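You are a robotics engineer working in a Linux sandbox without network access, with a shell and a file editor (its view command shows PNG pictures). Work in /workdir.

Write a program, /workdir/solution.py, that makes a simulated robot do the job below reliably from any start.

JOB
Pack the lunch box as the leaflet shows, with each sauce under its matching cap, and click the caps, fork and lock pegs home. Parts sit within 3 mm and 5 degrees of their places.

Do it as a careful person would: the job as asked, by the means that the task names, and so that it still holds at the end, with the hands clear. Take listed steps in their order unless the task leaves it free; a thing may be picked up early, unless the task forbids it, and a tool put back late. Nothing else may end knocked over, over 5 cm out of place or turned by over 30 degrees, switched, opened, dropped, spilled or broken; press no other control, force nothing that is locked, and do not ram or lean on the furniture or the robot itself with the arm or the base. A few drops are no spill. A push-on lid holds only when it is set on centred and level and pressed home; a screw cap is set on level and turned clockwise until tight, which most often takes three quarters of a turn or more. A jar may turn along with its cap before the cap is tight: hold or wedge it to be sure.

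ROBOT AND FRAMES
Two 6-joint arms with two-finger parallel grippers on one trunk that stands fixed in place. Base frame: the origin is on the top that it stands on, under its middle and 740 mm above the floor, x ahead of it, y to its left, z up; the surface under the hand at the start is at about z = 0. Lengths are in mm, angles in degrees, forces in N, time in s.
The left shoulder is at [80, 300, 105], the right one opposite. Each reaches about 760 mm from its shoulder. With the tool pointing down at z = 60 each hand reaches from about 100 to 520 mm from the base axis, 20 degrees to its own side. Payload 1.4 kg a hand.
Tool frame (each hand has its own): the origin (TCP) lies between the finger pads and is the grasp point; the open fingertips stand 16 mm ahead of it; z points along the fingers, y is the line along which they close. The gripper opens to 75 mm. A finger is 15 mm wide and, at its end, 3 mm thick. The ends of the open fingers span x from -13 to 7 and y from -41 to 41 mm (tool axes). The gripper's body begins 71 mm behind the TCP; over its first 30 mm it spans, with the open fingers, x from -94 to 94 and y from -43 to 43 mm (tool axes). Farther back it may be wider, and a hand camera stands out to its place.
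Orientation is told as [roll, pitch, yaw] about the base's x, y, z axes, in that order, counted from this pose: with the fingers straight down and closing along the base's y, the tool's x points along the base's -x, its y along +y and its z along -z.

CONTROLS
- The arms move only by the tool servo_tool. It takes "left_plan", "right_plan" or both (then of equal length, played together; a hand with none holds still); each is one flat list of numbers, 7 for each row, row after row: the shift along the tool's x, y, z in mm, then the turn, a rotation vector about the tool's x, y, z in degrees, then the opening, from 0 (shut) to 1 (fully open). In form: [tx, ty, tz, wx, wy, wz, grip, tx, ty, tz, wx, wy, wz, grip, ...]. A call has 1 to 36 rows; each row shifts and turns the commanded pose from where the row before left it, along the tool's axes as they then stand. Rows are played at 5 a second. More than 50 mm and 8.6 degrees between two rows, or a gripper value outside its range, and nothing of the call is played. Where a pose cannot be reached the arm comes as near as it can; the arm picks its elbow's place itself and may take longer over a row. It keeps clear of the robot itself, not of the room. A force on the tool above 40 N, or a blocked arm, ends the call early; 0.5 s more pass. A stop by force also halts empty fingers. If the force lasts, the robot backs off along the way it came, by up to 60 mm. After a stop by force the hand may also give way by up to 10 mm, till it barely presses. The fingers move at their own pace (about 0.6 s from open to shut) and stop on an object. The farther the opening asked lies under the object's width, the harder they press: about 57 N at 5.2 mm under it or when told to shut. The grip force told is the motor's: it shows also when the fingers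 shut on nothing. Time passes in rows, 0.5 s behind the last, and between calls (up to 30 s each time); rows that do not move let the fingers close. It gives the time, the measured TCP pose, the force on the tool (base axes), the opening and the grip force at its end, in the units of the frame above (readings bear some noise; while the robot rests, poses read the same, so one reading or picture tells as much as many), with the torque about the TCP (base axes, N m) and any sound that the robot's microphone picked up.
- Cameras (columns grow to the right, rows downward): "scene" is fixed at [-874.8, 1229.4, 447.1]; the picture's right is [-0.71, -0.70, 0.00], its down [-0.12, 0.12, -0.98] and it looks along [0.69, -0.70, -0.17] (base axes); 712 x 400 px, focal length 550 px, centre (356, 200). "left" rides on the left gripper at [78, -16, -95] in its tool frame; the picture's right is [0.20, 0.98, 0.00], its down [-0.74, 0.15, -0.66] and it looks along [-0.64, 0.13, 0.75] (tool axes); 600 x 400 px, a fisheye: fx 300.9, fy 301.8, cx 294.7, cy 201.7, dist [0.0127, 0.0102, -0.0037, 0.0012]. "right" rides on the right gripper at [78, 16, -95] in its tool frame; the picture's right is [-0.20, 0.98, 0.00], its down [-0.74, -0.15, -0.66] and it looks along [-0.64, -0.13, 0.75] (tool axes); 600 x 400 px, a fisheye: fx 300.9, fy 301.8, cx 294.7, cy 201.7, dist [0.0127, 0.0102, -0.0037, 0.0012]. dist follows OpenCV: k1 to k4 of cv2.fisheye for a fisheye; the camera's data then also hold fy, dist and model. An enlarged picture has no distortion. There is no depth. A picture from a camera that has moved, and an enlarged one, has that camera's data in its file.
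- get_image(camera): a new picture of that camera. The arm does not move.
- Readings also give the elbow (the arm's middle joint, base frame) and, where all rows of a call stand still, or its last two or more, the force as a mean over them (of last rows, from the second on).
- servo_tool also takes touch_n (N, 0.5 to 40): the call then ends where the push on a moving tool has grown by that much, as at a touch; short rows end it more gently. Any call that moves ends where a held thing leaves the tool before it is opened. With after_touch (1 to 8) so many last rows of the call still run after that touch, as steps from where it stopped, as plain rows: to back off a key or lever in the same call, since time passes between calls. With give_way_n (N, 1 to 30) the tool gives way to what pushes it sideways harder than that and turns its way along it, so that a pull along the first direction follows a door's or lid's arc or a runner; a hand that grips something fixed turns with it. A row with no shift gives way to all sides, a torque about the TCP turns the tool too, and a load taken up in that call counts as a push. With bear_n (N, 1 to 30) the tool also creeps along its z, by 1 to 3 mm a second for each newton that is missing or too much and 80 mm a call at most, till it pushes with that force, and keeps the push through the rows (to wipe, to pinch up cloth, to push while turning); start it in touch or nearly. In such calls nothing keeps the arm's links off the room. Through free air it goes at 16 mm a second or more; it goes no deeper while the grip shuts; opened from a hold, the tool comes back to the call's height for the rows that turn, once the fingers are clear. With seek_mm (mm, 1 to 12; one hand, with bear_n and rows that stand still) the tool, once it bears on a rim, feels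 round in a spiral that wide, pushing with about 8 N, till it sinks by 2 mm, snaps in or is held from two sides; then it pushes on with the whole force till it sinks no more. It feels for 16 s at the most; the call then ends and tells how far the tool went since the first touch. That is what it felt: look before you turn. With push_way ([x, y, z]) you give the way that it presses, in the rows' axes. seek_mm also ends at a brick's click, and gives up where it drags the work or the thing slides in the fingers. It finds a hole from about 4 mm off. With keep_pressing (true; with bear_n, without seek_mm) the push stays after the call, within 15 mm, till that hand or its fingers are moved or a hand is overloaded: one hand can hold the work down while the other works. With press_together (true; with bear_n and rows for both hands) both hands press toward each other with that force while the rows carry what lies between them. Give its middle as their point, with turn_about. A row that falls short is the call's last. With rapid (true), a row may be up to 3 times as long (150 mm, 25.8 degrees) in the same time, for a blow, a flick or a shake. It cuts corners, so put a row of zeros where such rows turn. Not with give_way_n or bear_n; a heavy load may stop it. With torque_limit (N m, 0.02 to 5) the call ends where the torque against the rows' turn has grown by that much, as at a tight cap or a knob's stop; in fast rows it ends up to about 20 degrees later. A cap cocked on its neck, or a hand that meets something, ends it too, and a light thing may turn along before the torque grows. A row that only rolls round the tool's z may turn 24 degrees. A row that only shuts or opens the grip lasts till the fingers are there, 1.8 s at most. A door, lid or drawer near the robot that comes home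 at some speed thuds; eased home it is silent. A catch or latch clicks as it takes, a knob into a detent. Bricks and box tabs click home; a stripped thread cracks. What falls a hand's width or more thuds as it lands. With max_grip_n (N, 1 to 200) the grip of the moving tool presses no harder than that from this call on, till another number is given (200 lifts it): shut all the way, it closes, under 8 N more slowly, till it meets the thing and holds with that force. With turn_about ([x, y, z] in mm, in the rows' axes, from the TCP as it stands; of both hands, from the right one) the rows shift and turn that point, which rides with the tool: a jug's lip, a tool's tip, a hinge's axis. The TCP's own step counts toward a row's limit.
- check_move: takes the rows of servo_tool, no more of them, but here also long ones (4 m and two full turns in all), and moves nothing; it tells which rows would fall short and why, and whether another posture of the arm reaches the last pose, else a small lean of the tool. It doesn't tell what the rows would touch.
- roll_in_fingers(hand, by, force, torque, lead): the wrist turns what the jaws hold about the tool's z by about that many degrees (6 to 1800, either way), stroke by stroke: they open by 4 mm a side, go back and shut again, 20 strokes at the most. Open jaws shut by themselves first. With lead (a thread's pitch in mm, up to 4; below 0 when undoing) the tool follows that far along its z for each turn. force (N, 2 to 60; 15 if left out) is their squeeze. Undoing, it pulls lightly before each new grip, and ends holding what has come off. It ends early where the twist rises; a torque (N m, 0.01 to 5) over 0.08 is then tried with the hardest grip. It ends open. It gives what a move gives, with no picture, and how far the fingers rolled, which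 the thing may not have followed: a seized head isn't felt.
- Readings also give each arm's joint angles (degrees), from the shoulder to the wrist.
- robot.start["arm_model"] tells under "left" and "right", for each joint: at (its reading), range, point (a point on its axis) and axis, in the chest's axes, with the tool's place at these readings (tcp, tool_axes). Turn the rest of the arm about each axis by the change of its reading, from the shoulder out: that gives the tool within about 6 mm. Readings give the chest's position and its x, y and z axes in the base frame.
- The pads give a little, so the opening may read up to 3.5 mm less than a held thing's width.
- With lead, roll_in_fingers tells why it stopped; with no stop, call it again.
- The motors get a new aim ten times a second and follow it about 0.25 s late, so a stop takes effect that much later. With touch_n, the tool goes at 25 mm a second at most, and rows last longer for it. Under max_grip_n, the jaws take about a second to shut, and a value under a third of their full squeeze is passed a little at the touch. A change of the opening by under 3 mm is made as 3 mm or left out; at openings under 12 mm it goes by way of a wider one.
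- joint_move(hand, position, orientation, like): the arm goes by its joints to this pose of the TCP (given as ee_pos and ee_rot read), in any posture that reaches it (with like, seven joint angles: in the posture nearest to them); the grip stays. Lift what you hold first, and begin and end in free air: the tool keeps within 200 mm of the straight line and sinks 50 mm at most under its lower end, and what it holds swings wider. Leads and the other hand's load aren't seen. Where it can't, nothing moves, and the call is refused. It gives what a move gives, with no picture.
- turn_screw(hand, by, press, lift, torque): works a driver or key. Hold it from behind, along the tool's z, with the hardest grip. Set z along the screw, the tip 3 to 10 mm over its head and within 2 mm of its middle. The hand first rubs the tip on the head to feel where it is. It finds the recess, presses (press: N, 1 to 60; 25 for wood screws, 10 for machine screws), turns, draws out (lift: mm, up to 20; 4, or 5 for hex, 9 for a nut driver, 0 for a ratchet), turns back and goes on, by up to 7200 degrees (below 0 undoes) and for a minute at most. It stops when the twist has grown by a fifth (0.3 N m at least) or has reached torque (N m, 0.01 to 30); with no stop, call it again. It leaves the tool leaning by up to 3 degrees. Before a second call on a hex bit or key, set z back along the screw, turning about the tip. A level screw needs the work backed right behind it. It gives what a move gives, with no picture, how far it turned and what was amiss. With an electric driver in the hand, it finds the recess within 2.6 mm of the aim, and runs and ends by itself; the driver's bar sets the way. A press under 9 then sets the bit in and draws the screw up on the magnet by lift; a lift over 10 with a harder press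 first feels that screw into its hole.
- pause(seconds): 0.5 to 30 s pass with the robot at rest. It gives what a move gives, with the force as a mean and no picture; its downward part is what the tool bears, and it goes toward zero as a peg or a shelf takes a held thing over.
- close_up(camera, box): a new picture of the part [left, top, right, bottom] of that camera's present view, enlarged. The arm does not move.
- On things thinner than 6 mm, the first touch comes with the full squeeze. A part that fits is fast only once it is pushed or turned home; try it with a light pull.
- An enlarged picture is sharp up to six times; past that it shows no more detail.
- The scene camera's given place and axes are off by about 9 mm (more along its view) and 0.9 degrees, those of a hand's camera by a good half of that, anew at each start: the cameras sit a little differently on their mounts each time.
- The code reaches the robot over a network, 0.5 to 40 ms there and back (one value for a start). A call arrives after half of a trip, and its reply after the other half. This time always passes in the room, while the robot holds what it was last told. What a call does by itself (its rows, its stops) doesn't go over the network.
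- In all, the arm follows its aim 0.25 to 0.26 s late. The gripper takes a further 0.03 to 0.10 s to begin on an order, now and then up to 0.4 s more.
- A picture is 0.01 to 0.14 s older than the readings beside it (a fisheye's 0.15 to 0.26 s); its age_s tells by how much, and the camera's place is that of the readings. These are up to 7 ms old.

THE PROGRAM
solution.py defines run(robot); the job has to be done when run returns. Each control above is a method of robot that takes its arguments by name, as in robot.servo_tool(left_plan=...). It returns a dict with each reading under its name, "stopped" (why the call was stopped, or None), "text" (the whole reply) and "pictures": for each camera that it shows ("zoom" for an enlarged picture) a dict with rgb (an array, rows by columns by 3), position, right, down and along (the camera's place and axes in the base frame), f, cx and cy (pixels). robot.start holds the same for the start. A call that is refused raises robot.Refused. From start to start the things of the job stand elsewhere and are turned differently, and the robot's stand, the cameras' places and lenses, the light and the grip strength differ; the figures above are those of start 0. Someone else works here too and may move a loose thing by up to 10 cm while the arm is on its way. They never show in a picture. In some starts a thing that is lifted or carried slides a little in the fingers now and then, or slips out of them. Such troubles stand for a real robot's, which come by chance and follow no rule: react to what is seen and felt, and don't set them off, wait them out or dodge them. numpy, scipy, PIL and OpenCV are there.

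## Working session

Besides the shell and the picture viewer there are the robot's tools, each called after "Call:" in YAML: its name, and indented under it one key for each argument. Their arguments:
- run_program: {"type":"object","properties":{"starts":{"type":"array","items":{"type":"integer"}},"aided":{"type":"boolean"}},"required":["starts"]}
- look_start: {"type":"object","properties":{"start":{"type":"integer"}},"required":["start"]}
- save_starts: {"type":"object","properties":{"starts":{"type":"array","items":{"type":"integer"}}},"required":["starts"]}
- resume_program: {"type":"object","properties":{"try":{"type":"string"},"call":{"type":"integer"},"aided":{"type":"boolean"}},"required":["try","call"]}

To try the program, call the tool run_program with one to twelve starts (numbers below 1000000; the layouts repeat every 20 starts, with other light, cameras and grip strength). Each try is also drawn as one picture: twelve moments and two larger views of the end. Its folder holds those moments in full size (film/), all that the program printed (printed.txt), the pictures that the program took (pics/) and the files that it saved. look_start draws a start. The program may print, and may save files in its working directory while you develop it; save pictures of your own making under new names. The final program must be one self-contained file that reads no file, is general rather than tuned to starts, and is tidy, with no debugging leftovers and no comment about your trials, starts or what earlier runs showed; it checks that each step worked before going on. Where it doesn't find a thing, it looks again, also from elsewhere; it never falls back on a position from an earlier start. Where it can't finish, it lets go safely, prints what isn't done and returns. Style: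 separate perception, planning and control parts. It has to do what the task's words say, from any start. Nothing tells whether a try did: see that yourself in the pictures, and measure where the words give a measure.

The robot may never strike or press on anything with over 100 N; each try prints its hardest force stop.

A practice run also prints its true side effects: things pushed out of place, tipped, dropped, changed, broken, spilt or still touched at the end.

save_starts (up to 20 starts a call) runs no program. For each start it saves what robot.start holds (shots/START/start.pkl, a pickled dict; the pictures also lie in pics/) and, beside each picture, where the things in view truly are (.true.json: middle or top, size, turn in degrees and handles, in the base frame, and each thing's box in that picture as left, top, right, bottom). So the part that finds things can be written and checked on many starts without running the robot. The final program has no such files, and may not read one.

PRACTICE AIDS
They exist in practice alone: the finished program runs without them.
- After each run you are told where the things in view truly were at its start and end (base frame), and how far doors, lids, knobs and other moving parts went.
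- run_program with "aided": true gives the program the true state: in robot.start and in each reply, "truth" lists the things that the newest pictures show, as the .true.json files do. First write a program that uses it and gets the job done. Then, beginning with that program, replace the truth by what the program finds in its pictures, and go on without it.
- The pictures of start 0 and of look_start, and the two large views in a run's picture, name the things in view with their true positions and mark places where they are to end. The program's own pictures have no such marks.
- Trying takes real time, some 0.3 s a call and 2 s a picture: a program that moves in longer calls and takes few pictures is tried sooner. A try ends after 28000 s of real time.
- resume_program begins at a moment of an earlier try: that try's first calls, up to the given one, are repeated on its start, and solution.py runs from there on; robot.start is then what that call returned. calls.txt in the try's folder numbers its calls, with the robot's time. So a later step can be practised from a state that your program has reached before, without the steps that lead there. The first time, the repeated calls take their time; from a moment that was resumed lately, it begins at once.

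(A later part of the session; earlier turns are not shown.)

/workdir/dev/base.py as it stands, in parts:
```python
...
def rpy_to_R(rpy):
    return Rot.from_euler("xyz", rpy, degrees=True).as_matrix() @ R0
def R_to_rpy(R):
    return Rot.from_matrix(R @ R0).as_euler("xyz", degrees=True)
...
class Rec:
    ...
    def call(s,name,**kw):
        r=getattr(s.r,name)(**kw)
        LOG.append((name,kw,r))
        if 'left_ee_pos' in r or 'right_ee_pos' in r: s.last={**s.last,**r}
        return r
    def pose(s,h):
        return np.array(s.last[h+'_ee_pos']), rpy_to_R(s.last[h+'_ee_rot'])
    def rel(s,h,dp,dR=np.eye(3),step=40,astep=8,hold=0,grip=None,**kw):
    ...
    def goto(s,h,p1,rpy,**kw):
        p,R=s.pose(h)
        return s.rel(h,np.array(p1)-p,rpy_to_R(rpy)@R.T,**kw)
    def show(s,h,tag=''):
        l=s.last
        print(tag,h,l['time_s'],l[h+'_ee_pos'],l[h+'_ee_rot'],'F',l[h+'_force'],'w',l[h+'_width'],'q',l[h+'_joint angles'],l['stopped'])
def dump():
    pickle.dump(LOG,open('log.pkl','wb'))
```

View /workdir/pics/m.png

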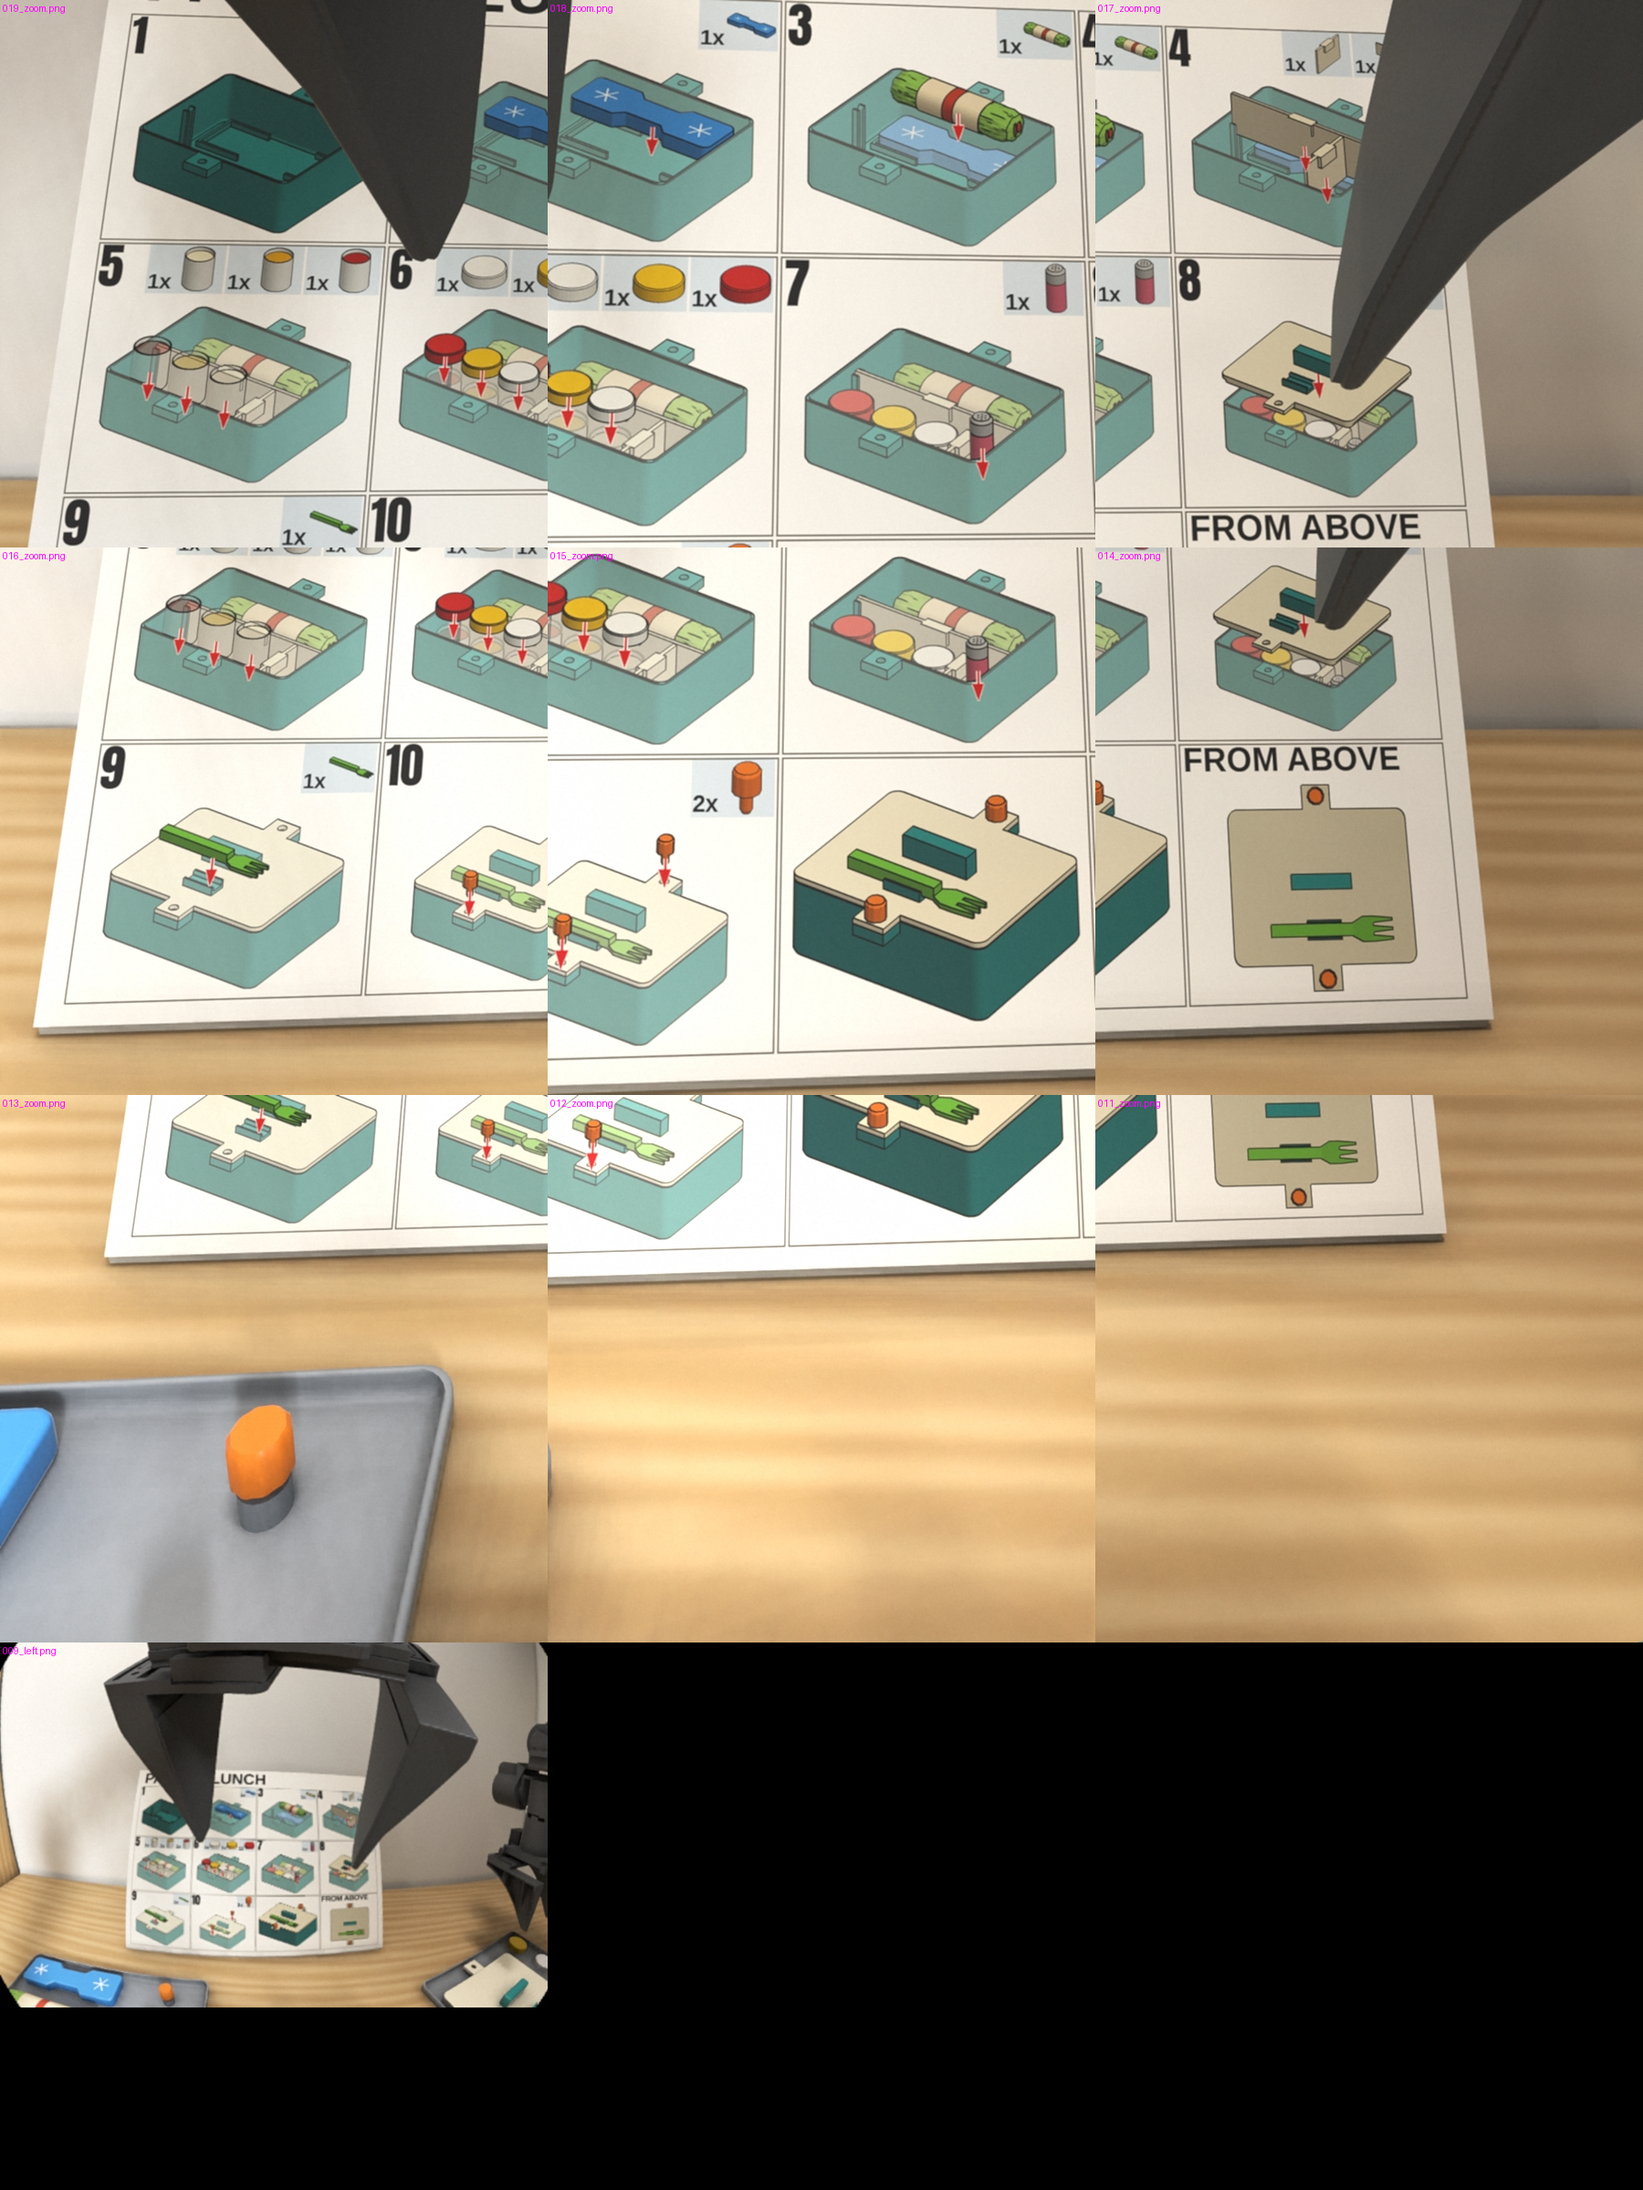

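```bash
cd /workdir; cat runs/004_start4/pics/009_left.json; echo; cat runs/004_start4/pics/011_zoom.json; echo; cat dev/base.py > solution.py; cat >> solution.py <<'EOF'
def run(robot):
    s=Rec(robot)
    h='left'
    s.goto(h,[254,19,150],[0,0,-60]); s.show(h,'goto')
    for ax in range(3):
        for sg,n in ((1,10),(-1,14),(1,4)):
            for i in range(n):
                d=np.zeros(3); d[ax]=sg*1.5
                s.rel(h,d); s.show(h,f'step{ax}{sg:+d}')
    dump()
EOF
```

```text
{"position": [207.0, 107.3, 304.8], "right": [-0.0014, 0.9928, -0.1195], "down": [0.2509, 0.116, 0.9611], "along": [0.968, -0.0286, -0.2492], "f": 300.9, "cx": 294.7, "cy": 201.7, "fy": 301.8, "dist": [0.0127, 0.0102, -0.0037, 0.0012], "model": "fisheye", "age_s": 0.188}
{"position": [207.0, 107.3, 304.8], "right": [-0.0016, 0.9928, -0.1197], "down": [0.2509, 0.1162, 0.9611], "along": [0.968, -0.0284, -0.2492], "f": 1129.5, "cx": 697.7, "cy": 1025.7, "age_s": 0.191}
```

Call:
run_program:
  starts: [4]
  aided: true

```text
start 4: the program ran to its end; ended at 63 s after 85 calls; force stops 0; side effects: none; picture: runs/005_start4/film.png
truly, at the start (base frame, mm): lunch box middle [254.0, 19.0, 33.0], turned 108.0 degrees; ice pack middle [427.0, 372.0, 12.0], turned -89.0 degrees; rolled lettuce wrap middle [357.0, 371.0, 20.0], turned -89.0 degrees; long divider middle [297.0, 358.0, 30.0], turned -89.0 degrees; short divider middle [298.0, 223.0, 30.0], turned -89.0 degrees; ketchup pot middle [242.0, 353.0, 26.0], turned -89.0 degrees; mustard pot middle [243.0, 283.0, 26.0], turned -89.0 degrees; mayo pot middle [241.0, 423.0, 26.0], turned -89.0 degrees; mini shaker middle [241.0, 213.0, 29.0], turned -89.0 degrees; lunch box lid middle [345.0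, -245.0, 20.0], turned -78.0 degrees; red pot cap middle [316.0, -400.0, 10.0], turned -78.0 degrees; yellow pot cap middle [449.0, -371.0, 10.0], turned -78.0 degrees; white pot cap middle [383.0, -385.0, 10.0], turned -78.0 degrees; lunch fork middle [222.0, -263.0, 17.0], turned -78.0 degrees; lock peg middle [428.0, 225.0, 19.0], turned -89.0 degrees; lock peg middle [363.0, 224.0, 19.0], turned -89.0 degrees
truly, at the end (base frame, mm): lunch box middle [254.0, 19.0, 33.0], turned 108.0 degrees; ice pack middle [427.0, 372.0, 12.0], turned -89.0 degrees; rolled lettuce wrap middle [357.0, 371.0, 20.0], turned -89.0 degrees; long divider middle [297.0, 358.0, 30.0], turned -89.0 degrees; short divider middle [298.0, 223.0, 30.0], turned -89.0 degrees; ketchup pot middle [242.0, 353.0, 26.0], turned -89.0 degrees; mustard pot middle [243.0, 283.0, 26.0], turned -89.0 degrees; mayo pot middle [241.0, 423.0, 26.0], turned -89.0 degrees; mini shaker middle [241.0, 213.0, 29.0], turned -89.0 degrees; lunch box lid middle [345.0, -245.0, 20.0], turned -78.0 degrees; red pot cap middle [316.0, -400.0, 10.0], turned -78.0 degrees; yellow pot cap middle [449.0, -371.0, 10.0], turned -78.0 degrees; white pot cap middle [383.0, -385.0, 10.0], turned -78.0 degrees; lunch fork middle [222.0, -263.0, 17.0], turned -78.0 degrees; lock peg middle [428.0, 225.0, 19.0], turned -89.0 degrees; lock peg middle [363.0, 224.0, 19.0], turned -89.0 degrees
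 19.3, 153.9] [0.0, -0.4, -60.1] F [0.7, -0.5, 0.1] w 75.0 q [56.0, 26.1, 0.0, 65.6, 87.8, 90.0, -4.1] None
step2-1 left 50.5 [253.3, 19.3, 153.8] [0.0, -0.5, -60.1] F [0.6, -0.3, 0.4] w 75.0 q [56.0, 26.1, 0.0, 65.6, 87.8, 90.0, -4.1] None
step2-1 left 51.2 [253.3, 19.3, 153.8] [0.0, -0.5, -60.1] F [0.5, -0.5, 0.3] w 75.0 q [56.0, 26.1, 0.0, 65.7, 87.8, 90.0, -4.1] None
step2-1 left 52.0 [253.5, 19.0, 152.2] [0.0, -0.4, -60.1] F [0.7, -0.5, 1.1] w 75.0 q [56.0, 26.1, 0.0, 66.0, 87.4, 90.0, -4.1] None
step2-1 left 52.7 [253.5, 18.6, 150.2] [0.0, -0.4, -60.1] F [1.3, -1.9, 1.0] w 75.0 q [56.0, 26.1, 0.0, 66.5, 87.0, 90.0, -4.1] None
step2-1 left 53.4 [254.4, 18.4, 149.1] [0.0, -0.5, -60.0] F [1.1, -0.6, 0.6] w 75.0 q [55.9, 26.1, 0.0, 66.7, 86.7, 90.0, -4.1] None
step2-1 left 54.1 [253.6, 19.5, 147.1] [0.0, -0.3, -60.0] F [1.4, -2.5, 0.4] w 75.0 q [55.9, 26.0, 0.0, 67.5, 86.3, 90.0, -4.1] None
step2-1 left 54.8 [253.8, 19.0, 146.8] [0.0, -0.3, -60.0] F [0.7, -0.9, 0.5] w 75.0 q [55.9, 26.0, 0.0, 67.5, 86.2, 90.0, -4.1] None
step2-1 left 55.5 [253.4, 20.0, 143.8] [0.0, 0.0, -60.0] F [0.7, -1.8, 0.7] w 75.0 q [55.9, 25.9, 0.0, 68.4, 85.7, 90.0, -4.1] None
step2-1 left 56.3 [253.8, 19.4, 142.7] [0.0, -0.1, -60.0] F [0.7, -1.1, 0.8] w 75.0 q [55.9, 25.9, 0.0, 68.6, 85.4, 90.0, -4.1] None
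step2-1 left 57.0 [253.6, 18.7, 140.7] [0.0, -0.2, -60.0] F [0.7, -1.2, 0.7] w 75.0 q [56.0, 25.9, 0.0, 69.0, 84.9, 90.0, -4.1] None
step2-1 left 57.7 [253.9, 19.0, 139.5] [0.0, -0.1, -60.0] F [0.0, -1.0, 0.3] w 75.0 q [55.9, 25.9, 0.0, 69.4, 84.6, 90.0, -4.1] None
step2-1 left 58.4 [253.8, 18.9, 137.6] [0.0, 0.0, -60.0] F [0.3, -1.4, 0.9] w 75.0 q [55.9, 25.9, 0.0, 69.8, 84.3, 90.0, -4.1] None
step2-1 left 59.1 [253.7, 18.9, 135.8] [0.0, 0.0, -60.0] F [1.0, -1.4, -0.2] w 75.0 q [55.9, 25.8, 0.0, 70.3, 83.8, 90.0, -4.1] None
step2-1 left 59.9 [253.7, 19.1, 133.8] [0.0, 0.0, -60.0] F [0.2, -2.0, -0.2] w 75.0 q [55.9, 25.8, 0.0, 70.9, 83.4, 90.0, -4.1] None
step2+1 left 60.6 [253.3, 19.3, 134.0] [0.0, 0.1, -60.0] F [0.0, 0.6, -0.6] w 75.0 q [56.0, 25.8, 0.0, 70.8, 83.5, 90.0, -4.1] None
step2+1 left 61.3 [253.5, 18.7, 136.8] [0.0, -0.1, -60.1] F [-0.5, 0.6, -0.6] w 75.0 q [56.0, 25.8, 0.0, 70.2, 83.9, 90.0, -4.1] None
step2+1 left 62.0 [253.5, 19.2, 137.0] [0.0, -0.1, -60.0] F [0.1, -1.1, -0.2] w 75.0 q [56.0, 25.8, 0.0, 70.1, 84.0, 90.0, -4.1] None
step2+1 left 62.7 [253.1, 19.8, 138.8] [0.0, 0.0, -60.0] F [0.0, 0.2, -0.9] w 75.0 q [55.9, 25.8, 0.0, 69.8, 84.5, 90.0, -4.1] None
```

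```bash
cd /workdir; cat runs/005_start4/printed.txt | cut -c1-170
```

```text
goto left 2.1 [249.1, 23.2, 149.8] [-0.2, -0.4, -59.5] F [-1.5, 1.7, -1.3] w 75.0 q [56.0, 24.4, 0.0, 69.1, 86.1, 89.7, -3.5] None
step0+1 left 2.9 [250.8, 21.4, 150.0] [-0.3, -0.3, -59.8] F [-0.4, 1.2, -0.7] w 75.0 q [56.0, 25.2, 0.0, 67.9, 86.5, 89.7, -3.8] None
step0+1 left 3.6 [253.7, 20.4, 150.1] [-0.3, -0.4, -59.8] F [-1.0, 0.8, -0.2] w 75.0 q [55.7, 25.7, 0.0, 67.1, 86.8, 89.7, -4.1] None
step0+1 left 4.4 [256.0, 19.1, 150.2] [-0.2, -0.5, -59.8] F [-0.3, -1.0, 0.0] w 75.0 q [55.5, 26.3, 0.0, 66.2, 87.0, 89.7, -4.3] None
step0+1 left 5.1 [257.1, 18.9, 150.6] [-0.3, -0.4, -59.7] F [-1.0, 1.8, -0.3] w 75.0 q [55.4, 26.7, 0.0, 65.6, 87.4, 89.7, -4.4] None
step0+1 left 5.8 [259.2, 18.6, 150.2] [-0.3, -0.3, -59.8] F [-1.8, 1.1, -1.2] w 75.0 q [55.2, 27.1, 0.0, 65.1, 87.5, 89.7, -4.6] None
step0+1 left 6.6 [260.5, 18.7, 150.6] [-0.2, -0.4, -59.8] F [-1.3, 0.4, -1.0] w 75.0 q [55.0, 27.3, 0.0, 64.8, 87.6, 89.7, -4.8] None
step0+1 left 7.3 [261.9, 19.3, 150.0] [-0.2, -0.3, -59.8] F [-0.5, 0.6, -0.2] w 75.0 q [54.8, 27.4, 0.0, 64.7, 87.7, 89.7, -5.0] None
step0+1 left 8.0 [263.5, 19.8, 150.2] [-0.2, -0.3, -59.8] F [-1.8, 1.0, -0.9] w 75.0 q [54.6, 27.5, 0.0, 64.4, 87.8, 89.7, -5.2] None
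step0+1 left 8.7 [264.6, 18.8, 149.6] [-0.2, -0.3, -59.8] F [-1.0, 1.0, -0.6] w 75.0 q [54.5, 27.9, 0.0, 64.0, 87.8, 89.7, -5.3] None
step0+1 left 9.4 [266.9, 19.5, 150.1] [-0.2, -0.3, -59.8] F [-2.0, 1.3, -0.4] w 75.0 q [54.2, 28.1, 0.0, 63.6, 88.0, 89.7, -5.7] None
step0-1 left 10.2 [266.6, 18.2, 149.4] [0.1, -0.5, -60.0] F [1.5, -1.3, 1.1] w 75.0 q [54.4, 28.1, 0.0, 63.8, 87.7, 90.0, -5.6] None
step0-1 left 10.9 [266.4, 18.6, 149.2] [0.0, -0.3, -60.0] F [0.2, 0.4, 0.9] w 75.0 q [54.4, 28.1, 0.0, 63.8, 87.7, 90.0, -5.6] None
step0-1 left 11.7 [265.9, 18.8, 148.5] [0.0, -0.2, -60.0] F [-0.2, -0.3, 0.8] w 75.0 q [54.5, 28.1, 0.0, 64.0, 87.7, 89.9, -5.5] None
step0-1 left 12.4 [264.2, 19.5, 147.2] [-0.1, 0.2, -60.1] F [1.3, -0.3, 0.3] w 75.0 q [54.6, 28.1, 0.0, 64.4, 87.7, 90.0, -5.4] None
step0-1 left 13.1 [262.3, 20.0, 146.4] [-0.1, 0.4, -60.2] F [1.3, -1.2, 1.3] w 75.0 q [54.8, 27.9, 0.0, 64.8, 87.7, 90.0, -5.4] None
step0-1 left 13.9 [261.0, 18.9, 146.4] [-0.1, 0.4, -60.2] F [1.0, -2.4, 0.4] w 75.0 q [55.0, 27.9, 0.0, 64.8, 87.7, 90.0, -5.2] None
step0-1 left 14.6 [260.3, 18.9, 147.5] [-0.1, 0.3, -60.2] F [0.9, -1.7, 0.3] w 75.0 q [55.2, 27.7, 0.0, 64.9, 87.7, 90.0, -5.0] None
step0-1 left 15.3 [258.6, 18.9, 147.5] [-0.1, 0.4, -60.2] F [1.6, -1.7, -0.3] w 75.0 q [55.4, 27.6, 0.0, 65.1, 87.7, 90.0, -4.8] None
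step0-1 left 16.0 [257.0, 19.1, 147.4] [-0.1, 0.5, -60.2] F [-0.2, -0.9, 0.3] w 75.0 q [55.5, 27.4, 0.0, 65.4, 87.7, 90.0, -4.7] None
step0-1 left 16.7 [255.4, 18.1, 147.7] [-0.1, 0.5, -60.2] F [1.6, -1.9, 0.6] w 75.0 q [55.8, 27.3, 0.0, 65.4, 87.7, 90.0, -4.4] None
step0-1 left 17.5 [254.1, 17.8, 147.6] [-0.1, 0.5, -60.3] F [0.4, -1.3, -0.2] w 75.0 q [56.0, 27.3, 0.0, 65.6, 87.7, 90.0, -4.3] None
step0-1 left 18.2 [253.2, 18.5, 147.7] [-0.1, 0.6, -60.3] F [1.0, -0.9, 0.8] w 75.0 q [56.1, 27.1, 0.0, 65.8, 87.7, 90.0, -4.2] None
step0-1 left 18.9 [250.7, 17.6, 147.7] [-0.1, 0.6, -60.3] F [1.0, -1.1, 0.6] w 75.0 q [56.4, 27.0, 0.0, 66.0, 87.7, 90.0, -3.9] None
step0-1 left 19.6 [249.8, 18.5, 147.2] [-0.1, 0.8, -60.3] F [1.1, -0.7, 0.5] w 75.0 q [56.5, 26.7, 0.0, 66.6, 87.5, 90.0, -3.8] None
step0+1 left 20.3 [250.1, 18.7, 147.1] [-0.1, 0.8, -60.3] F [0.6, -0.1, 0.6] w 75.0 q [56.4, 26.7, 0.0, 66.7, 87.4, 90.0, -3.8] None
step0+1 left 21.1 [250.6, 19.1, 146.9] [-0.1, 0.8, -60.2] F [0.0, 0.6, -1.1] w 75.0 q [56.3, 26.7, 0.0, 66.7, 87.4, 90.0, -3.9] None
step0+1 left 21.8 [251.6, 18.8, 147.8] [-0.1, 0.5, -60.1] F [0.4, 0.5, -1.1] w 75.0 q [56.2, 26.7, 0.0, 66.4, 87.5, 90.0, -3.9] None
step0+1 left 22.5 [252.4, 18.7, 148.7] [-0.1, 0.4, -60.1] F [-1.6, 1.4, -0.1] w 75.0 q [56.1, 26.7, 0.0, 66.2, 87.5, 90.0, -3.9] None
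step1+1 left 23.2 [253.2, 18.3, 149.1] [0.0, 0.1, -60.0] F [0.6, -0.3, 0.8] w 75.0 q [56.1, 26.7, 0.0, 66.1, 87.4, 90.0, -4.0] None
step1+1 left 23.9 [253.5, 19.5, 148.0] [-0.1, 0.4, -60.0] F [-0.6, -0.8, 1.1] w 75.0 q [55.9, 26.7, 0.0, 66.4, 87.4, 90.0, -4.1] None
step1+1 left 24.6 [252.6, 22.1, 147.3] [-0.1, 0.7, -60.0] F [0.5, -1.1, 0.8] w 75.0 q [55.8, 26.3, 0.0, 67.2, 87.3, 90.0, -4.2] None
step1+1 left 25.4 [252.6, 22.6, 147.5] [-0.1, 0.8, -60.0] F [0.3, -0.5, 1.1] w 75.0 q [55.7, 26.2, 0.0, 67.2, 87.3, 90.0, -4.2] None
step1+1 left 26.1 [253.2, 24.7, 146.8] [-0.1, 0.7, -60.0] F [0.6, -1.3, 0.6] w 75.0 q [55.5, 25.7, 0.0, 68.1, 86.9, 90.0, -4.5] None
step1+1 left 26.8 [253.2, 24.9, 146.8] [-0.1, 0.7, -59.9] F [-0.2, -2.1, 0.9] w 75.0 q [55.5, 25.7, 0.0, 68.1, 86.9, 90.0, -4.5] None
step1+1 left 27.5 [253.4, 27.2, 147.0] [-0.1, 0.7, -59.9] F [1.0, -1.3, 1.0] w 75.0 q [55.3, 25.3, 0.0, 68.7, 86.8, 90.0, -4.6] None
step1+1 left 28.2 [252.4, 28.3, 146.5] [-0.1, 0.7, -59.9] F [1.0, -0.9, 0.5] w 75.0 q [55.3, 24.9, 0.0, 69.3, 86.5, 90.0, -4.6] None
step1+1 left 29.0 [252.8, 29.8, 146.9] [-0.1, 0.7, -59.9] F [0.6, -1.9, 0.0] w 75.0 q [55.1, 24.6, 0.0, 69.7, 86.4, 90.0, -4.8] None
step1+1 left 29.7 [252.4, 31.0, 147.4] [-0.1, 0.7, -59.9] F [1.4, -1.1, 0.7] w 75.0 q [55.1, 24.3, 0.0, 70.0, 86.4, 90.0, -4.8] None
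step1-1 left 30.4 [252.5, 31.5, 147.3] [-0.1, 0.8, -60.0] F [-0.1, 0.7, -0.9] w 75.0 q [55.0, 24.3, 0.0, 70.0, 86.5, 90.0, -4.9] None
step1-1 left 31.1 [252.6, 31.0, 147.4] [-0.1, 0.7, -60.0] F [-0.6, 0.6, -0.8] w 75.0 q [55.1, 24.3, 0.0, 69.9, 86.4, 90.0, -4.9] None
step1-1 left 31.8 [252.6, 29.8, 148.4] [-0.1, 0.4, -60.1] F [-0.2, 1.1, 0.4] w 75.0 q [55.2, 24.3, 0.0, 69.7, 86.4, 90.0, -4.9] None
step1-1 left 32.5 [254.1, 27.2, 152.3] [0.0, -0.5, -60.1] F [-0.7, 1.6, -0.4] w 75.0 q [55.2, 24.4, 0.0, 68.5, 86.6, 90.0, -4.9] None
step1-1 left 33.3 [254.4, 26.6, 151.6] [0.0, -0.4, -60.1] F [-1.9, 3.2, -1.5] w 75.0 q [55.2, 24.6, 0.0, 68.4, 86.6, 90.0, -4.9] None
step1-1 left 34.0 [254.1, 25.7, 151.3] [0.0, -0.4, -60.2] F [-1.7, 2.2, -1.5] w 75.0 q [55.3, 24.7, 0.0, 68.2, 86.7, 90.0, -4.9] None
step1-1 left 34.7 [255.5, 23.7, 150.5] [0.0, -0.4, -60.2] F [-1.0, 0.6, -1.0] w 75.0 q [55.3, 25.4, 0.0, 67.5, 86.7, 90.0, -4.9] None
step1-1 left 35.4 [255.3, 22.1, 150.6] [0.0, -0.4, -60.3] F [-1.5, 2.5, -0.8] w 75.0 q [55.5, 25.6, 0.0, 67.2, 86.8, 90.0, -4.8] None
step1-1 left 36.1 [255.6, 21.2, 151.0] [0.0, -0.4, -60.3] F [-0.5, 0.4, -0.2] w 75.0 q [55.5, 25.9, 0.0, 66.7, 87.0, 90.0, -4.7] None
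step1-1 left 36.9 [255.8, 20.1, 151.1] [0.0, -0.4, -60.3] F [-1.8, 1.4, -0.5] w 75.0 q [55.6, 26.1, 0.0, 66.3, 87.2, 90.0, -4.7] None
step1-1 left 37.6 [256.3, 18.1, 151.2] [0.0, -0.4, -60.3] F [-1.1, 1.2, -1.0] w 75.0 q [55.7, 26.7, 0.0, 65.5, 87.4, 90.0, -4.5] None
step1-1 left 38.3 [255.6, 16.6, 150.5] [0.0, -0.4, -60.3] F [-0.4, 1.5, -0.9] w 75.0 q [56.0, 26.9, 0.0, 65.3, 87.4, 90.0, -4.3] None
step1-1 left 39.0 [255.3, 15.5, 150.7] [0.0, -0.4, -60.3] F [-1.2, 1.6, -0.7] w 75.0 q [56.0, 27.1, 0.0, 65.0, 87.6, 90.0, -4.2] None
step1-1 left 39.7 [254.9, 13.4, 149.7] [0.0, -0.3, -60.3] F [-0.4, 1.0, -1.0] w 75.0 q [56.3, 27.6, 0.0, 64.5, 87.7, 90.0, -4.0] None
step1+1 left 40.5 [255.2, 13.4, 149.9] [0.0, -0.4, -60.3] F [0.0, 0.9, -0.3] w 75.0 q [56.2, 27.5, 0.0, 64.5, 87.6, 90.0, -4.1] None
step1+1 left 41.2 [255.1, 14.6, 149.1] [0.0, -0.1, -60.2] F [0.6, -0.6, 1.0] w 75.0 q [56.1, 27.5, 0.0, 64.8, 87.6, 90.0, -4.1] None
step1+1 left 41.9 [254.6, 16.6, 147.1] [-0.1, 0.5, -60.1] F [0.5, -1.0, 1.4] w 75.0 q [56.0, 27.5, 0.0, 65.3, 87.6, 90.0, -4.1] None
step1+1 left 42.6 [254.4, 17.6, 146.5] [-0.1, 0.6, -60.1] F [0.6, -0.8, 0.2] w 75.0 q [56.0, 27.4, 0.0, 65.7, 87.6, 90.0, -4.1] None
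step2+1 left 43.3 [254.3, 17.9, 146.5] [-0.1, 0.7, -60.1] F [0.3, -0.5, -0.4] w 75.0 q [56.0, 27.4, 0.0, 65.7, 87.6, 90.0, -4.1] None
step2+1 left 44.0 [254.1, 18.1, 146.8] [-0.1, 0.8, -60.1] F [-0.3, -0.7, -0.5] w 75.0 q [56.0, 27.4, 0.0, 65.7, 87.7, 90.0, -4.1] None
step2+1 left 44.8 [254.1, 18.1, 147.6] [-0.1, 0.7, -60.1] F [-1.4, 1.0, -0.9] w 75.0 q [55.9, 27.4, 0.0, 65.4, 88.0, 90.0, -4.1] None
step2+1 left 45.5 [254.5, 17.7, 148.4] [0.0, 0.5, -60.1] F [0.9, -0.3, -0.1] w 75.0 q [56.0, 27.3, 0.0, 65.4, 87.8, 90.0, -4.1] None
step2+1 left 46.2 [254.1, 18.0, 149.1] [0.0, 0.4, -60.1] F [0.3, -0.9, 0.3] w 75.0 q [56.0, 27.2, 0.0, 65.3, 87.9, 90.0, -4.1] None
step2+1 left 46.9 [253.8, 17.8, 150.9] [0.0, 0.0, -60.1] F [0.8, -0.5, 0.5] w 75.0 q [56.0, 26.8, 0.0, 65.4, 87.8, 90.0, -4.1] None
step2+1 left 47.6 [254.1, 18.2, 150.9] [0.0, 0.0, -60.1] F [1.4, -1.2, 0.8] w 75.0 q [56.0, 26.8, 0.0, 65.4, 87.8, 90.0, -4.1] None
step2+1 left 48.4 [254.1, 18.2, 151.0] [0.0, 0.0, -60.1] F [1.1, -0.5, 0.2] w 75.0 q [56.0, 26.8, 0.0, 65.4, 87.8, 90.0, -4.1] None
step2+1 left 49.1 [253.8, 18.5, 153.0] [0.0, -0.4, -60.1] F [1.0, -1.4, 0.3] w 75.0 q [56.0, 26.4, 0.0, 65.5, 87.8, 90.0, -4.1] None
step2+1 left 49.8 [253.1, 19.3, 153.9] [0.0, -0.4, -60.1] F [0.7, -0.5, 0.1] w 75.0 q [56.0, 26.1, 0.0, 65.6, 87.8, 90.0, -4.1] None
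step2-1 left 50.5 [253.3, 19.3, 153.8] [0.0, -0.5, -60.1] F [0.6, -0.3, 0.4] w 75.0 q [56.0, 26.1, 0.0, 65.6, 87.8, 90.0, -4.1] None
step2-1 left 51.2 [253.3, 19.3, 153.8] [0.0, -0.5, -60.1] F [0.5, -0.5, 0.3] w 75.0 q [56.0, 26.1, 0.0, 65.7, 87.8, 90.0, -4.1] None
step2-1 left 52.0 [253.5, 19.0, 152.2] [0.0, -0.4, -60.1] F [0.7, -0.5, 1.1] w 75.0 q [56.0, 26.1, 0.0, 66.0, 87.4, 90.0, -4.1] None
step2-1 left 52.7 [253.5, 18.6, 150.2] [0.0, -0.4, -60.1] F [1.3, -1.9, 1.0] w 75.0 q [56.0, 26.1, 0.0, 66.5, 87.0, 90.0, -4.1] None
step2-1 left 53.4 [254.4, 18.4, 149.1] [0.0, -0.5, -60.0] F [1.1, -0.6, 0.6] w 75.0 q [55.9, 26.1, 0.0, 66.7, 86.7, 90.0, -4.1] None
step2-1 left 54.1 [253.6, 19.5, 147.1] [0.0, -0.3, -60.0] F [1.4, -2.5, 0.4] w 75.0 q [55.9, 26.0, 0.0, 67.5, 86.3, 90.0, -4.1] None
step2-1 left 54.8 [253.8, 19.0, 146.8] [0.0, -0.3, -60.0] F [0.7, -0.9, 0.5] w 75.0 q [55.9, 26.0, 0.0, 67.5, 86.2, 90.0, -4.1] None
step2-1 left 55.5 [253.4, 20.0, 143.8] [0.0, 0.0, -60.0] F [0.7, -1.8, 0.7] w 75.0 q [55.9, 25.9, 0.0, 68.4, 85.7, 90.0, -4.1] None
step2-1 left 56.3 [253.8, 19.4, 142.7] [0.0, -0.1, -60.0] F [0.7, -1.1, 0.8] w 75.0 q [55.9, 25.9, 0.0, 68.6, 85.4, 90.0, -4.1] None
step2-1 left 57.0 [253.6, 18.7, 140.7] [0.0, -0.2, -60.0] F [0.7, -1.2, 0.7] w 75.0 q [56.0, 25.9, 0.0, 69.0, 84.9, 90.0, -4.1] None
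step2-1 left 57.7 [253.9, 19.0, 139.5] [0.0, -0.1, -60.0] F [0.0, -1.0, 0.3] w 75.0 q [55.9, 25.9, 0.0, 69.4, 84.6, 90.0, -4.1] None
step2-1 left 58.4 [253.8, 18.9, 137.6] [0.0, 0.0, -60.0] F [0.3, -1.4, 0.9] w 75.0 q [55.9, 25.9, 0.0, 69.8, 84.3, 90.0, -4.1] None
step2-1 left 59.1 [253.7, 18.9, 135.8] [0.0, 0.0, -60.0] F [1.0, -1.4, -0.2] w 75.0 q [55.9, 25.8, 0.0, 70.3, 83.8, 90.0, -4.1] None
step2-1 left 59.9 [253.7, 19.1, 133.8] [0.0, 0.0, -60.0] F [0.2, -2.0, -0.2] w 75.0 q [55.9, 25.8, 0.0, 70.9, 83.4, 90.0, -4.1] None
step2+1 left 60.6 [253.3, 19.3, 134.0] [0.0, 0.1, -60.0] F [0.0, 0.6, -0.6] w 75.0 q [56.0, 25.8, 0.0, 70.8, 83.5, 90.0, -4.1] None
step2+1 left 61.3 [253.5, 18.7, 136.8] [0.0, -0.1, -60.1] F [-0.5, 0.6, -0.6] w 75.0 q [56.0, 25.8, 0.0, 70.2, 83.9, 90.0, -4.1] None
step2+1 left 62.0 [253.5, 19.2, 137.0] [0.0, -0.1, -60.0] F [0.1, -1.1, -0.2] w 75.0 q [56.0, 25.8, 0.0, 70.1, 84.0, 90.0, -4.1] None
step2+1 left 62.7 [253.1, 19.8, 138.8] [0.0, 0.0, -60.0] F [0.0, 0.2, -0.9] w 75.0 q [55.9, 25.8, 0.0, 69.8, 84.5, 90.0, -4.1] None
```

```bash
cd /workdir; cat > dev/kin0.py <<'EOF'
import pickle, numpy as np, sys
sys.path.insert(0,'dev')
from base import *
def fk(model,chest,q):
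    T=np.eye(4)
    for a,p,ax,qq in zip(model['at'],model['point'],model['axis'],q):
        ax=np.array(ax,float)
        if not ax.any(): continue
        R=Rot.from_rotvec(ax/np.linalg.norm(ax)*np.radians(qq-a)).as_matrix()
        M=np.eye(4);M[:3,:3]=R;M[:3,3]=p-R@p
        T=T@M
    E=np.eye(4);E[:3,:3]=np.array(model['tool_axes']).T;E[:3,3]=model['tcp']
    T=T@E;T[:3,3]+=chest
    return T
if __name__=='__main__':
    L=pickle.load(open('runs/004_start4/log.pkl','rb'))+pickle.load(open('runs/005_start4/log.pkl','rb'))[1::10]
    st=L[0][2]
    for n,k,r in L:
        if 'left_ee_pos' in r:
            T=fk(st['arm_model']['left'],[0,0,105],r['left_joint angles'])
            print(np.round(T[:3,3]-r['left_ee_pos'],1),np.round(R_to_rpy(T[:3,:3])-r['left_ee_rot'],2))
    # zero-pose geometry
    for h in ('left','right'):
      for s in (0,1,2):
        m=pickle.load(open(f'shots/{s}/start.pkl','rb'))['arm_model'][h]
        q0=[0,0,0,90,0,90,0]
        T=np.eye(4);out=[]
        for a,p,ax,qq in zip(m['at'],m['point'],m['axis'],q0):
            ax=np.array(ax,float);p=np.array(p)
            if not ax.any(): continue
            out.append((np.round(T[:3,:3]@p+T[:3,3],1).tolist(),np.round(T[:3,:3]@ax,3).tolist()))
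            R=Rot.from_rotvec(ax/np.linalg.norm(ax)*np.radians(qq-a)).as_matrix()
            M=np.eye(4);M[:3,:3]=R;M[:3,3]=p-R@p
            T=T@M
        print(h,out,np.round(fk(m,[0,0,0],q0),3)[:3].tolist())
EOF
python3 dev/kin0.py
```

```text
[-0.1  0.  -0.1] [ 0.01 -0.   -0.  ]
[-0.2  0.2 -0.1] [ 0.01 -0.   -0.  ]
[-0.2  0.2 -0.1] [ 0.01 -0.   -0.  ]
[-0.2  0.2 -0.1] [ 0.01 -0.   -0.  ]
[ 0.4 -0.3  0.2] [ 0.  -0.1 -0.1]
[ 0.3 -0.3  0.2] [ 0.  -0.1 -0. ]
[-0.1 -0.  -0.2] [-0.05  0.02  0.01]
[ 0.2 -0.   0. ] [-0.08 -0.02  0.07]
[-0.2  0.1 -0.1] [-0.07 -0.02 -0.  ]
[-0.2 -0.1 -0. ] [-0.06 -0.03 -0.1 ]
[0.2 0.1 0.3] [ 0.07 -0.11 -0.  ]
[ 0.   0.3 -0.4] [ 0.07  0.09 -0.  ]
[-0.1 -0.3  0.3] [ 0.05 -0.11 -0.  ]
[-0.3 -0.2 -0.1] [ 0.03 -0.01 -0.  ]
[-0.3  0.  -0.3] [-0.03 -0.01 -0.  ]
[0.  0.1 0.1] [ 0.03 -0.01 -0.  ]
[ 0.   0.4 -0.3] [-0.    0.09 -0.  ]
left [([60.0, 300.0, -40.9], [0.0, 0.0, -1.0]), ([80.0, 300.0, 0.0], [-0.0, 1.0, 0.0]), ([80.0, 300.0, 264.1], [-0.0, 1.0, 0.0]), ([325.0, 299.9, 324.1], [-0.0, 1.0, 0.0]), ([399.1, 300.0, 363.6], [0.0, -0.0, 1.0]), ([434.3, 300.0, 324.1], [-1.0, 0.0, 0.0])] [[-0.0, 0.0, 1.0, 565.333], [0.0, 1.0, -0.0, 300.055], [-1.0, 0.0, -0.0, 280.076]]
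left [([60.0, 300.0, -40.9], [0.0, 0.0, -1.0]), ([80.0, 300.0, -0.0], [-0.0, 1.0, 0.0]), ([80.0, 300.0, 264.0], [-0.0, 1.0, -0.0]), ([325.0, 300.0, 324.1], [-0.0, 1.0, -0.0]), ([399.0, 300.0, 363.6], [-0.0, -0.0, 1.0]), ([434.3, 300.0, 324.1], [-1.0, 0.0, -0.0])] [[0.0, -0.0, 1.0, 565.283], [-0.0, 1.0, -0.0, 300.026], [-1.0, -0.0, 0.0, 280.122]]
left [([60.0, 300.0, -40.9], [0.0, 0.0, -1.0]), ([80.0, 299.9, -0.0], [0.0, 1.0, 0.0]), ([80.0, 300.0, 264.0], [0.0, 1.0, 0.0]), ([325.0, 300.0, 324.0], [0.0, 1.0, 0.0]), ([399.0, 300.0, 363.6], [-0.0, -0.0, 1.0]), ([434.3, 300.0, 324.1], [-1.0, 0.0, -0.0])] [[0.0, 0.0, 1.0, 565.279], [-0.0, 1.0, -0.0, 299.938], [-1.0, -0.0, 0.0, 280.12]]
right [([60.0, -300.0, -40.9], [0.0, 0.0, 1.0]), ([80.0, -300.0, 0.0], [0.0, 1.0, 0.0]), ([80.0, -299.9, 264.0], [0.0, 1.0, 0.0]), ([325.0, -300.0, 324.1], [0.0, 1.0, 0.0]), ([399.0, -300.0, 363.6], [0.0, -0.0, -1.0]), ([434.3, -299.9, 324.1], [1.0, -0.0, 0.0])] [[0.0, -0.0, 1.0, 565.346], [-0.0, 1.0, -0.0, -299.954], [-1.0, -0.0, 0.0, 280.091]]
right [([60.0, -300.0, -40.9], [0.0, 0.0, 1.0]), ([80.0, -299.9, -0.0], [0.0, 1.0, 0.0]), ([80.0, -300.0, 264.0], [0.0, 1.0, -0.0]), ([325.0, -300.0, 324.0], [0.0, 1.0, 0.0]), ([399.0, -300.0, 363.5], [-0.0, -0.0, -1.0]), ([434.3, -300.0, 324.0], [1.0, 0.0, -0.0])] [[-0.0, -0.0, 1.0, 565.281], [-0.0, 1.0, 0.0, -300.009], [-1.0, -0.0, -0.0, 280.042]]
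right [([60.0, -300.0, -40.9], [0.0, 0.0, 1.0]), ([80.0, -299.9, -0.0], [-0.0, 1.0, 0.0]), ([80.0, -300.0, 264.0], [-0.0, 1.0, -0.0]), ([325.0, -300.0, 324.0], [-0.0, 1.0, -0.0]), ([399.0, -300.0, 363.5], [0.0, -0.0, -1.0]), ([434.3, -300.0, 324.1], [1.0, -0.0, 0.0])] [[0.0, 0.0, 1.0, 565.247], [-0.0, 1.0, -0.0, -300.021], [-1.0, -0.0, 0.0, 280.089]]
```

```bash
cd /workdir; cat >> dev/base.py <<'EOF'
def rotm(ax,deg):
    return Rot.from_rotvec(np.array(ax,float)*np.radians(deg)).as_matrix()
def ik(side,p,R):
    """q = base yaw, shoulder, elbow, wrist pitch, wrist yaw, roll as read (left signs)"""
    sg=1 if side=='left' else -1
    w=np.array(p)-166.3*R[:,2]-44.0*R[:,0]-[60,300*sg,105]
    az=np.arctan2(w[1],w[0])
    Rz=rotm([0,0,1],np.degrees(az))
    z=Rz.T@R[:,2]
    pit=np.arctan2(-z[2],z[0]); yaw=np.arcsin(z[1])
    r=np.hypot(w[0],w[1])-20-74.05*np.cos(pit); h=w[2]+74.05*np.sin(pit)
    d=np.hypot(r,h); l1,l2=264.0,np.hypot(245,60)
    c=(l1*l1+d*d-l2*l2)/(2*l1*d)
    if abs(c)>1: return None
    q2=np.arctan2(r,h)-np.arccos(c)
    e=np.array([r-l1*np.sin(q2),h-l1*np.cos(q2)])
    fp=np.arctan2(-e[1],e[0])+np.arctan2(60,245)
    M=(Rz@rotm([0,1,0],np.degrees(pit))@rotm([0,0,1],np.degrees(yaw))).T@R
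    roll=np.arctan2(-M[1,0],-M[2,0])
    return np.array([-sg*np.degrees(az),np.degrees(q2),90+np.degrees(fp-q2),np.degrees(pit-fp),90+sg*np.degrees(yaw),sg*np.degrees(roll)])
EOF
python3 - <<'EOF'
import sys; sys.path.insert(0,'dev')
from base import *
L=pickle.load(open('runs/004_start4/log.pkl','rb'))
for n,k,r in L[5:9]:
  for h in('left','right'):
    if h+'_ee_pos' in r: print(np.round(ik(h,r[h+'_ee_pos'],rpy_to_R(r[h+'_ee_rot'])),1),r[h+'_joint angles'])
for yaw in (0,90):
  for r in range(100,600,40):
    zs=[z for z in range(0,300,2) if (q:=ik('left',[60+r,300,z],rpy_to_R([0,0,yaw]))) is not None and q[3]<=88]
    print(yaw,r,max(zs) if zs else None, np.round(ik('left',[60+r,300,20],rpy_to_R([0,0,yaw]))) if zs else '')
EOF
```

```text
[ 0.4 25.6 66.8 87.8 89.8  0.6] [0.5, 25.6, 0.0, 66.8, 87.7, 89.8, 0.7]
[ 0.4 26.2 73.5 82.1 89.6  0.5] [0.4, 26.3, 0.0, 73.4, 82.1, 89.6, 0.6]
[ 41.9  -0.8  73.5  82.1 104.9  28.4] [41.9, -0.8, 0.0, 73.6, 82.0, 104.8, 28.4]
[ 0.4 26.2 73.4 82.1 89.6  0.5] [0.4, 26.3, 0.0, 73.4, 82.1, 89.6, 0.6]
[ 41.9   1.1  72.   76.4 107.7  27.6] [41.9, 1.1, 0.0, 72.0, 76.3, 107.7, 27.6]
[ 0.4 26.2 73.5 82.1 89.6  0.5] [0.4, 26.3, 0.0, 73.4, 82.1, 89.6, 0.6]
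0 100 148 [ -0. -26. 149.  57.  90.  -0.]
0 140 166 [ -0. -15. 142.  53.  90.  -0.]
0 180 176 [ -0.  -5. 134.  51.  90.  -0.]
0 220 180 [ -0.   4. 126.  51.  90.  -0.]
0 260 176 [ -0.  12. 116.  52.  90.  -0.]
0 300 168 [ -0.  20. 106.  55.  90.  -0.]
0 340 152 [-0. 28. 94. 58. 90. -0.]
0 380 128 [-0. 37. 80. 63. 90. -0.]
0 420 90 [-0. 47. 62. 71. 90. -0.]
0 460 32 [-0. 62. 34. 84. 90. -0.]
0 500 None 
0 540 None 
0 580 None 
90 100 126 [-24. -36. 153.  63.  90.  66.]
90 140 150 [-17. -25. 148.  57.  90.  73.]
90 180 166 [-14. -15. 142.  53.  90.  76.]
90 220 176 [-11.  -5. 134.  51.  90.  79.]
90 260 180 [-10.   3. 126.  51.  90.  80.]
90 300 176 [ -8.  12. 116.  52.  90.  82.]
90 340 168 [ -7.  20. 106.  55.  90.  83.]
90 380 152 [-7. 28. 94. 58. 90. 83.]
90 420 128 [-6. 36. 80. 63. 90. 84.]
90 460 92 [-5. 46. 63. 70. 90. 85.]
90 500 36 [-5. 61. 36. 83. 90. 85.]
90 540 None 
90 580 None 
```

```bash
cd /workdir; cat >> dev/base.py <<'EOF'
def proj(pic,P):
    P=np.atleast_2d(P)-pic['position']
    c=P@np.array([pic['right'],pic['down'],pic['along']]).T
    if pic.get('model')=='fisheye':
        r=np.hypot(c[:,0],c[:,1])+1e-9; t=np.arctan2(r,c[:,2]); k=pic['dist']
        d=t*(1+k[0]*t**2+k[1]*t**4+k[2]*t**6+k[3]*t**8)/r
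        return np.c_[pic['cx']+pic['f']*d*c[:,0],pic['cy']+pic['fy']*d*c[:,1]]
    return np.c_[pic['cx']+pic['f']*c[:,0]/c[:,2],pic['cy']+pic['f']*c[:,1]/c[:,2]]
class Arm(Rec):
    def __init__(s,robot):
        super().__init__(robot)
        s.cmd={h:s.pose(h) for h in('left','right')}
    def go(s,h,p1,R1,step=40,astep=8,hold=0,grip=None,**kw):
        if np.shape(R1)==(3,): R1=rpy_to_R(R1)
        p,R=s.cmd[h]; p1=np.array(p1,float)
        if grip is not None: s.grip[h]=grip
        rv=Rot.from_matrix(R1@R.T).as_rotvec(); dp=p1-p
        n=max(1,int(np.ceil(max(np.linalg.norm(dp)/step,np.degrees(np.linalg.norm(rv))/astep))))
        rows=[]
        for i in range(n):
            Ri=Rot.from_rotvec(rv*i/n).as_matrix()@R
            rows+=list(Ri.T@dp/n)+list(np.degrees(Ri.T@rv/n))+[s.grip[h]]
        rows+=[0,0,0,0,0,0,s.grip[h]]*hold
        s.cmd[h]=(p1,R1)
        return s.call('servo_tool',**{h+'_plan':[float(x) for x in rows]},**kw)
    def look(s,h): return s.call('get_image',camera=h)['pictures'][h]
    def zoom(s,h,pic,P,w):
        u,v=proj(pic,P)[0]
        u=float(np.clip(u,w/2,600-w/2)); v=float(np.clip(v,w/3,400-w/3))
        return s.call('close_up',camera=h,box=[int(u-w/2),int(v-w/3),int(u+w/2),int(v+w/3)])['pictures']['zoom']
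def truth(r,name):
    return [t for t in r['truth'] if t['name']==name]
EOF
cat dev/base.py > solution.py; cat >> solution.py <<'EOF'
def run(robot):
    s=Arm(robot)
    h='left'
    c=np.array([254,19,0.])
    for yaw in (-20,-60,-100,-140,-165,20,55):
        f=rotm([0,0,1],yaw)@[1,0,0]
        s.go(h,c+f*0+[0,0,145],[0,0,yaw],hold=2); s.show(h)
        p=s.look(h)
        s.zoom(h,p,c+[0,0,30],330)
    s.go(h,[300,300,150],[0,0,0])
    for P,yaw in (([330,380,150],0),([330,230,150],0),([260,380,150],0),([260,230,150],0),([300,330,150],-80),([300,230,150],-80),([300,330,150],80)):
        s.go(h,P,[0,0,yaw],hold=2); s.show(h)
        p=s.look(h)
        s.zoom(h,p,np.array(P)*[1,1,0]+rotm([0,0,1],yaw)@[10,0,20],300)
    h='right'
    for P,yaw in (([330,-250,140],0),([230,-260,140],0),([340,-380,140],0),([300,-250,140],80),([300,-250,140],-80)):
        s.go(h,P,[0,0,yaw],hold=2); s.show(h)
        p=s.look(h)
        s.zoom(h,p,np.array(P)*[1,1,0]+rotm([0,0,1],yaw)@[10,0,20],300)
    for g in (0.5,0.25,0):
        s.go(h,*s.cmd[h],grip=g,hold=4); s.show(h); s.look(h)
    dump()
EOF
```

```text
(no output)
```

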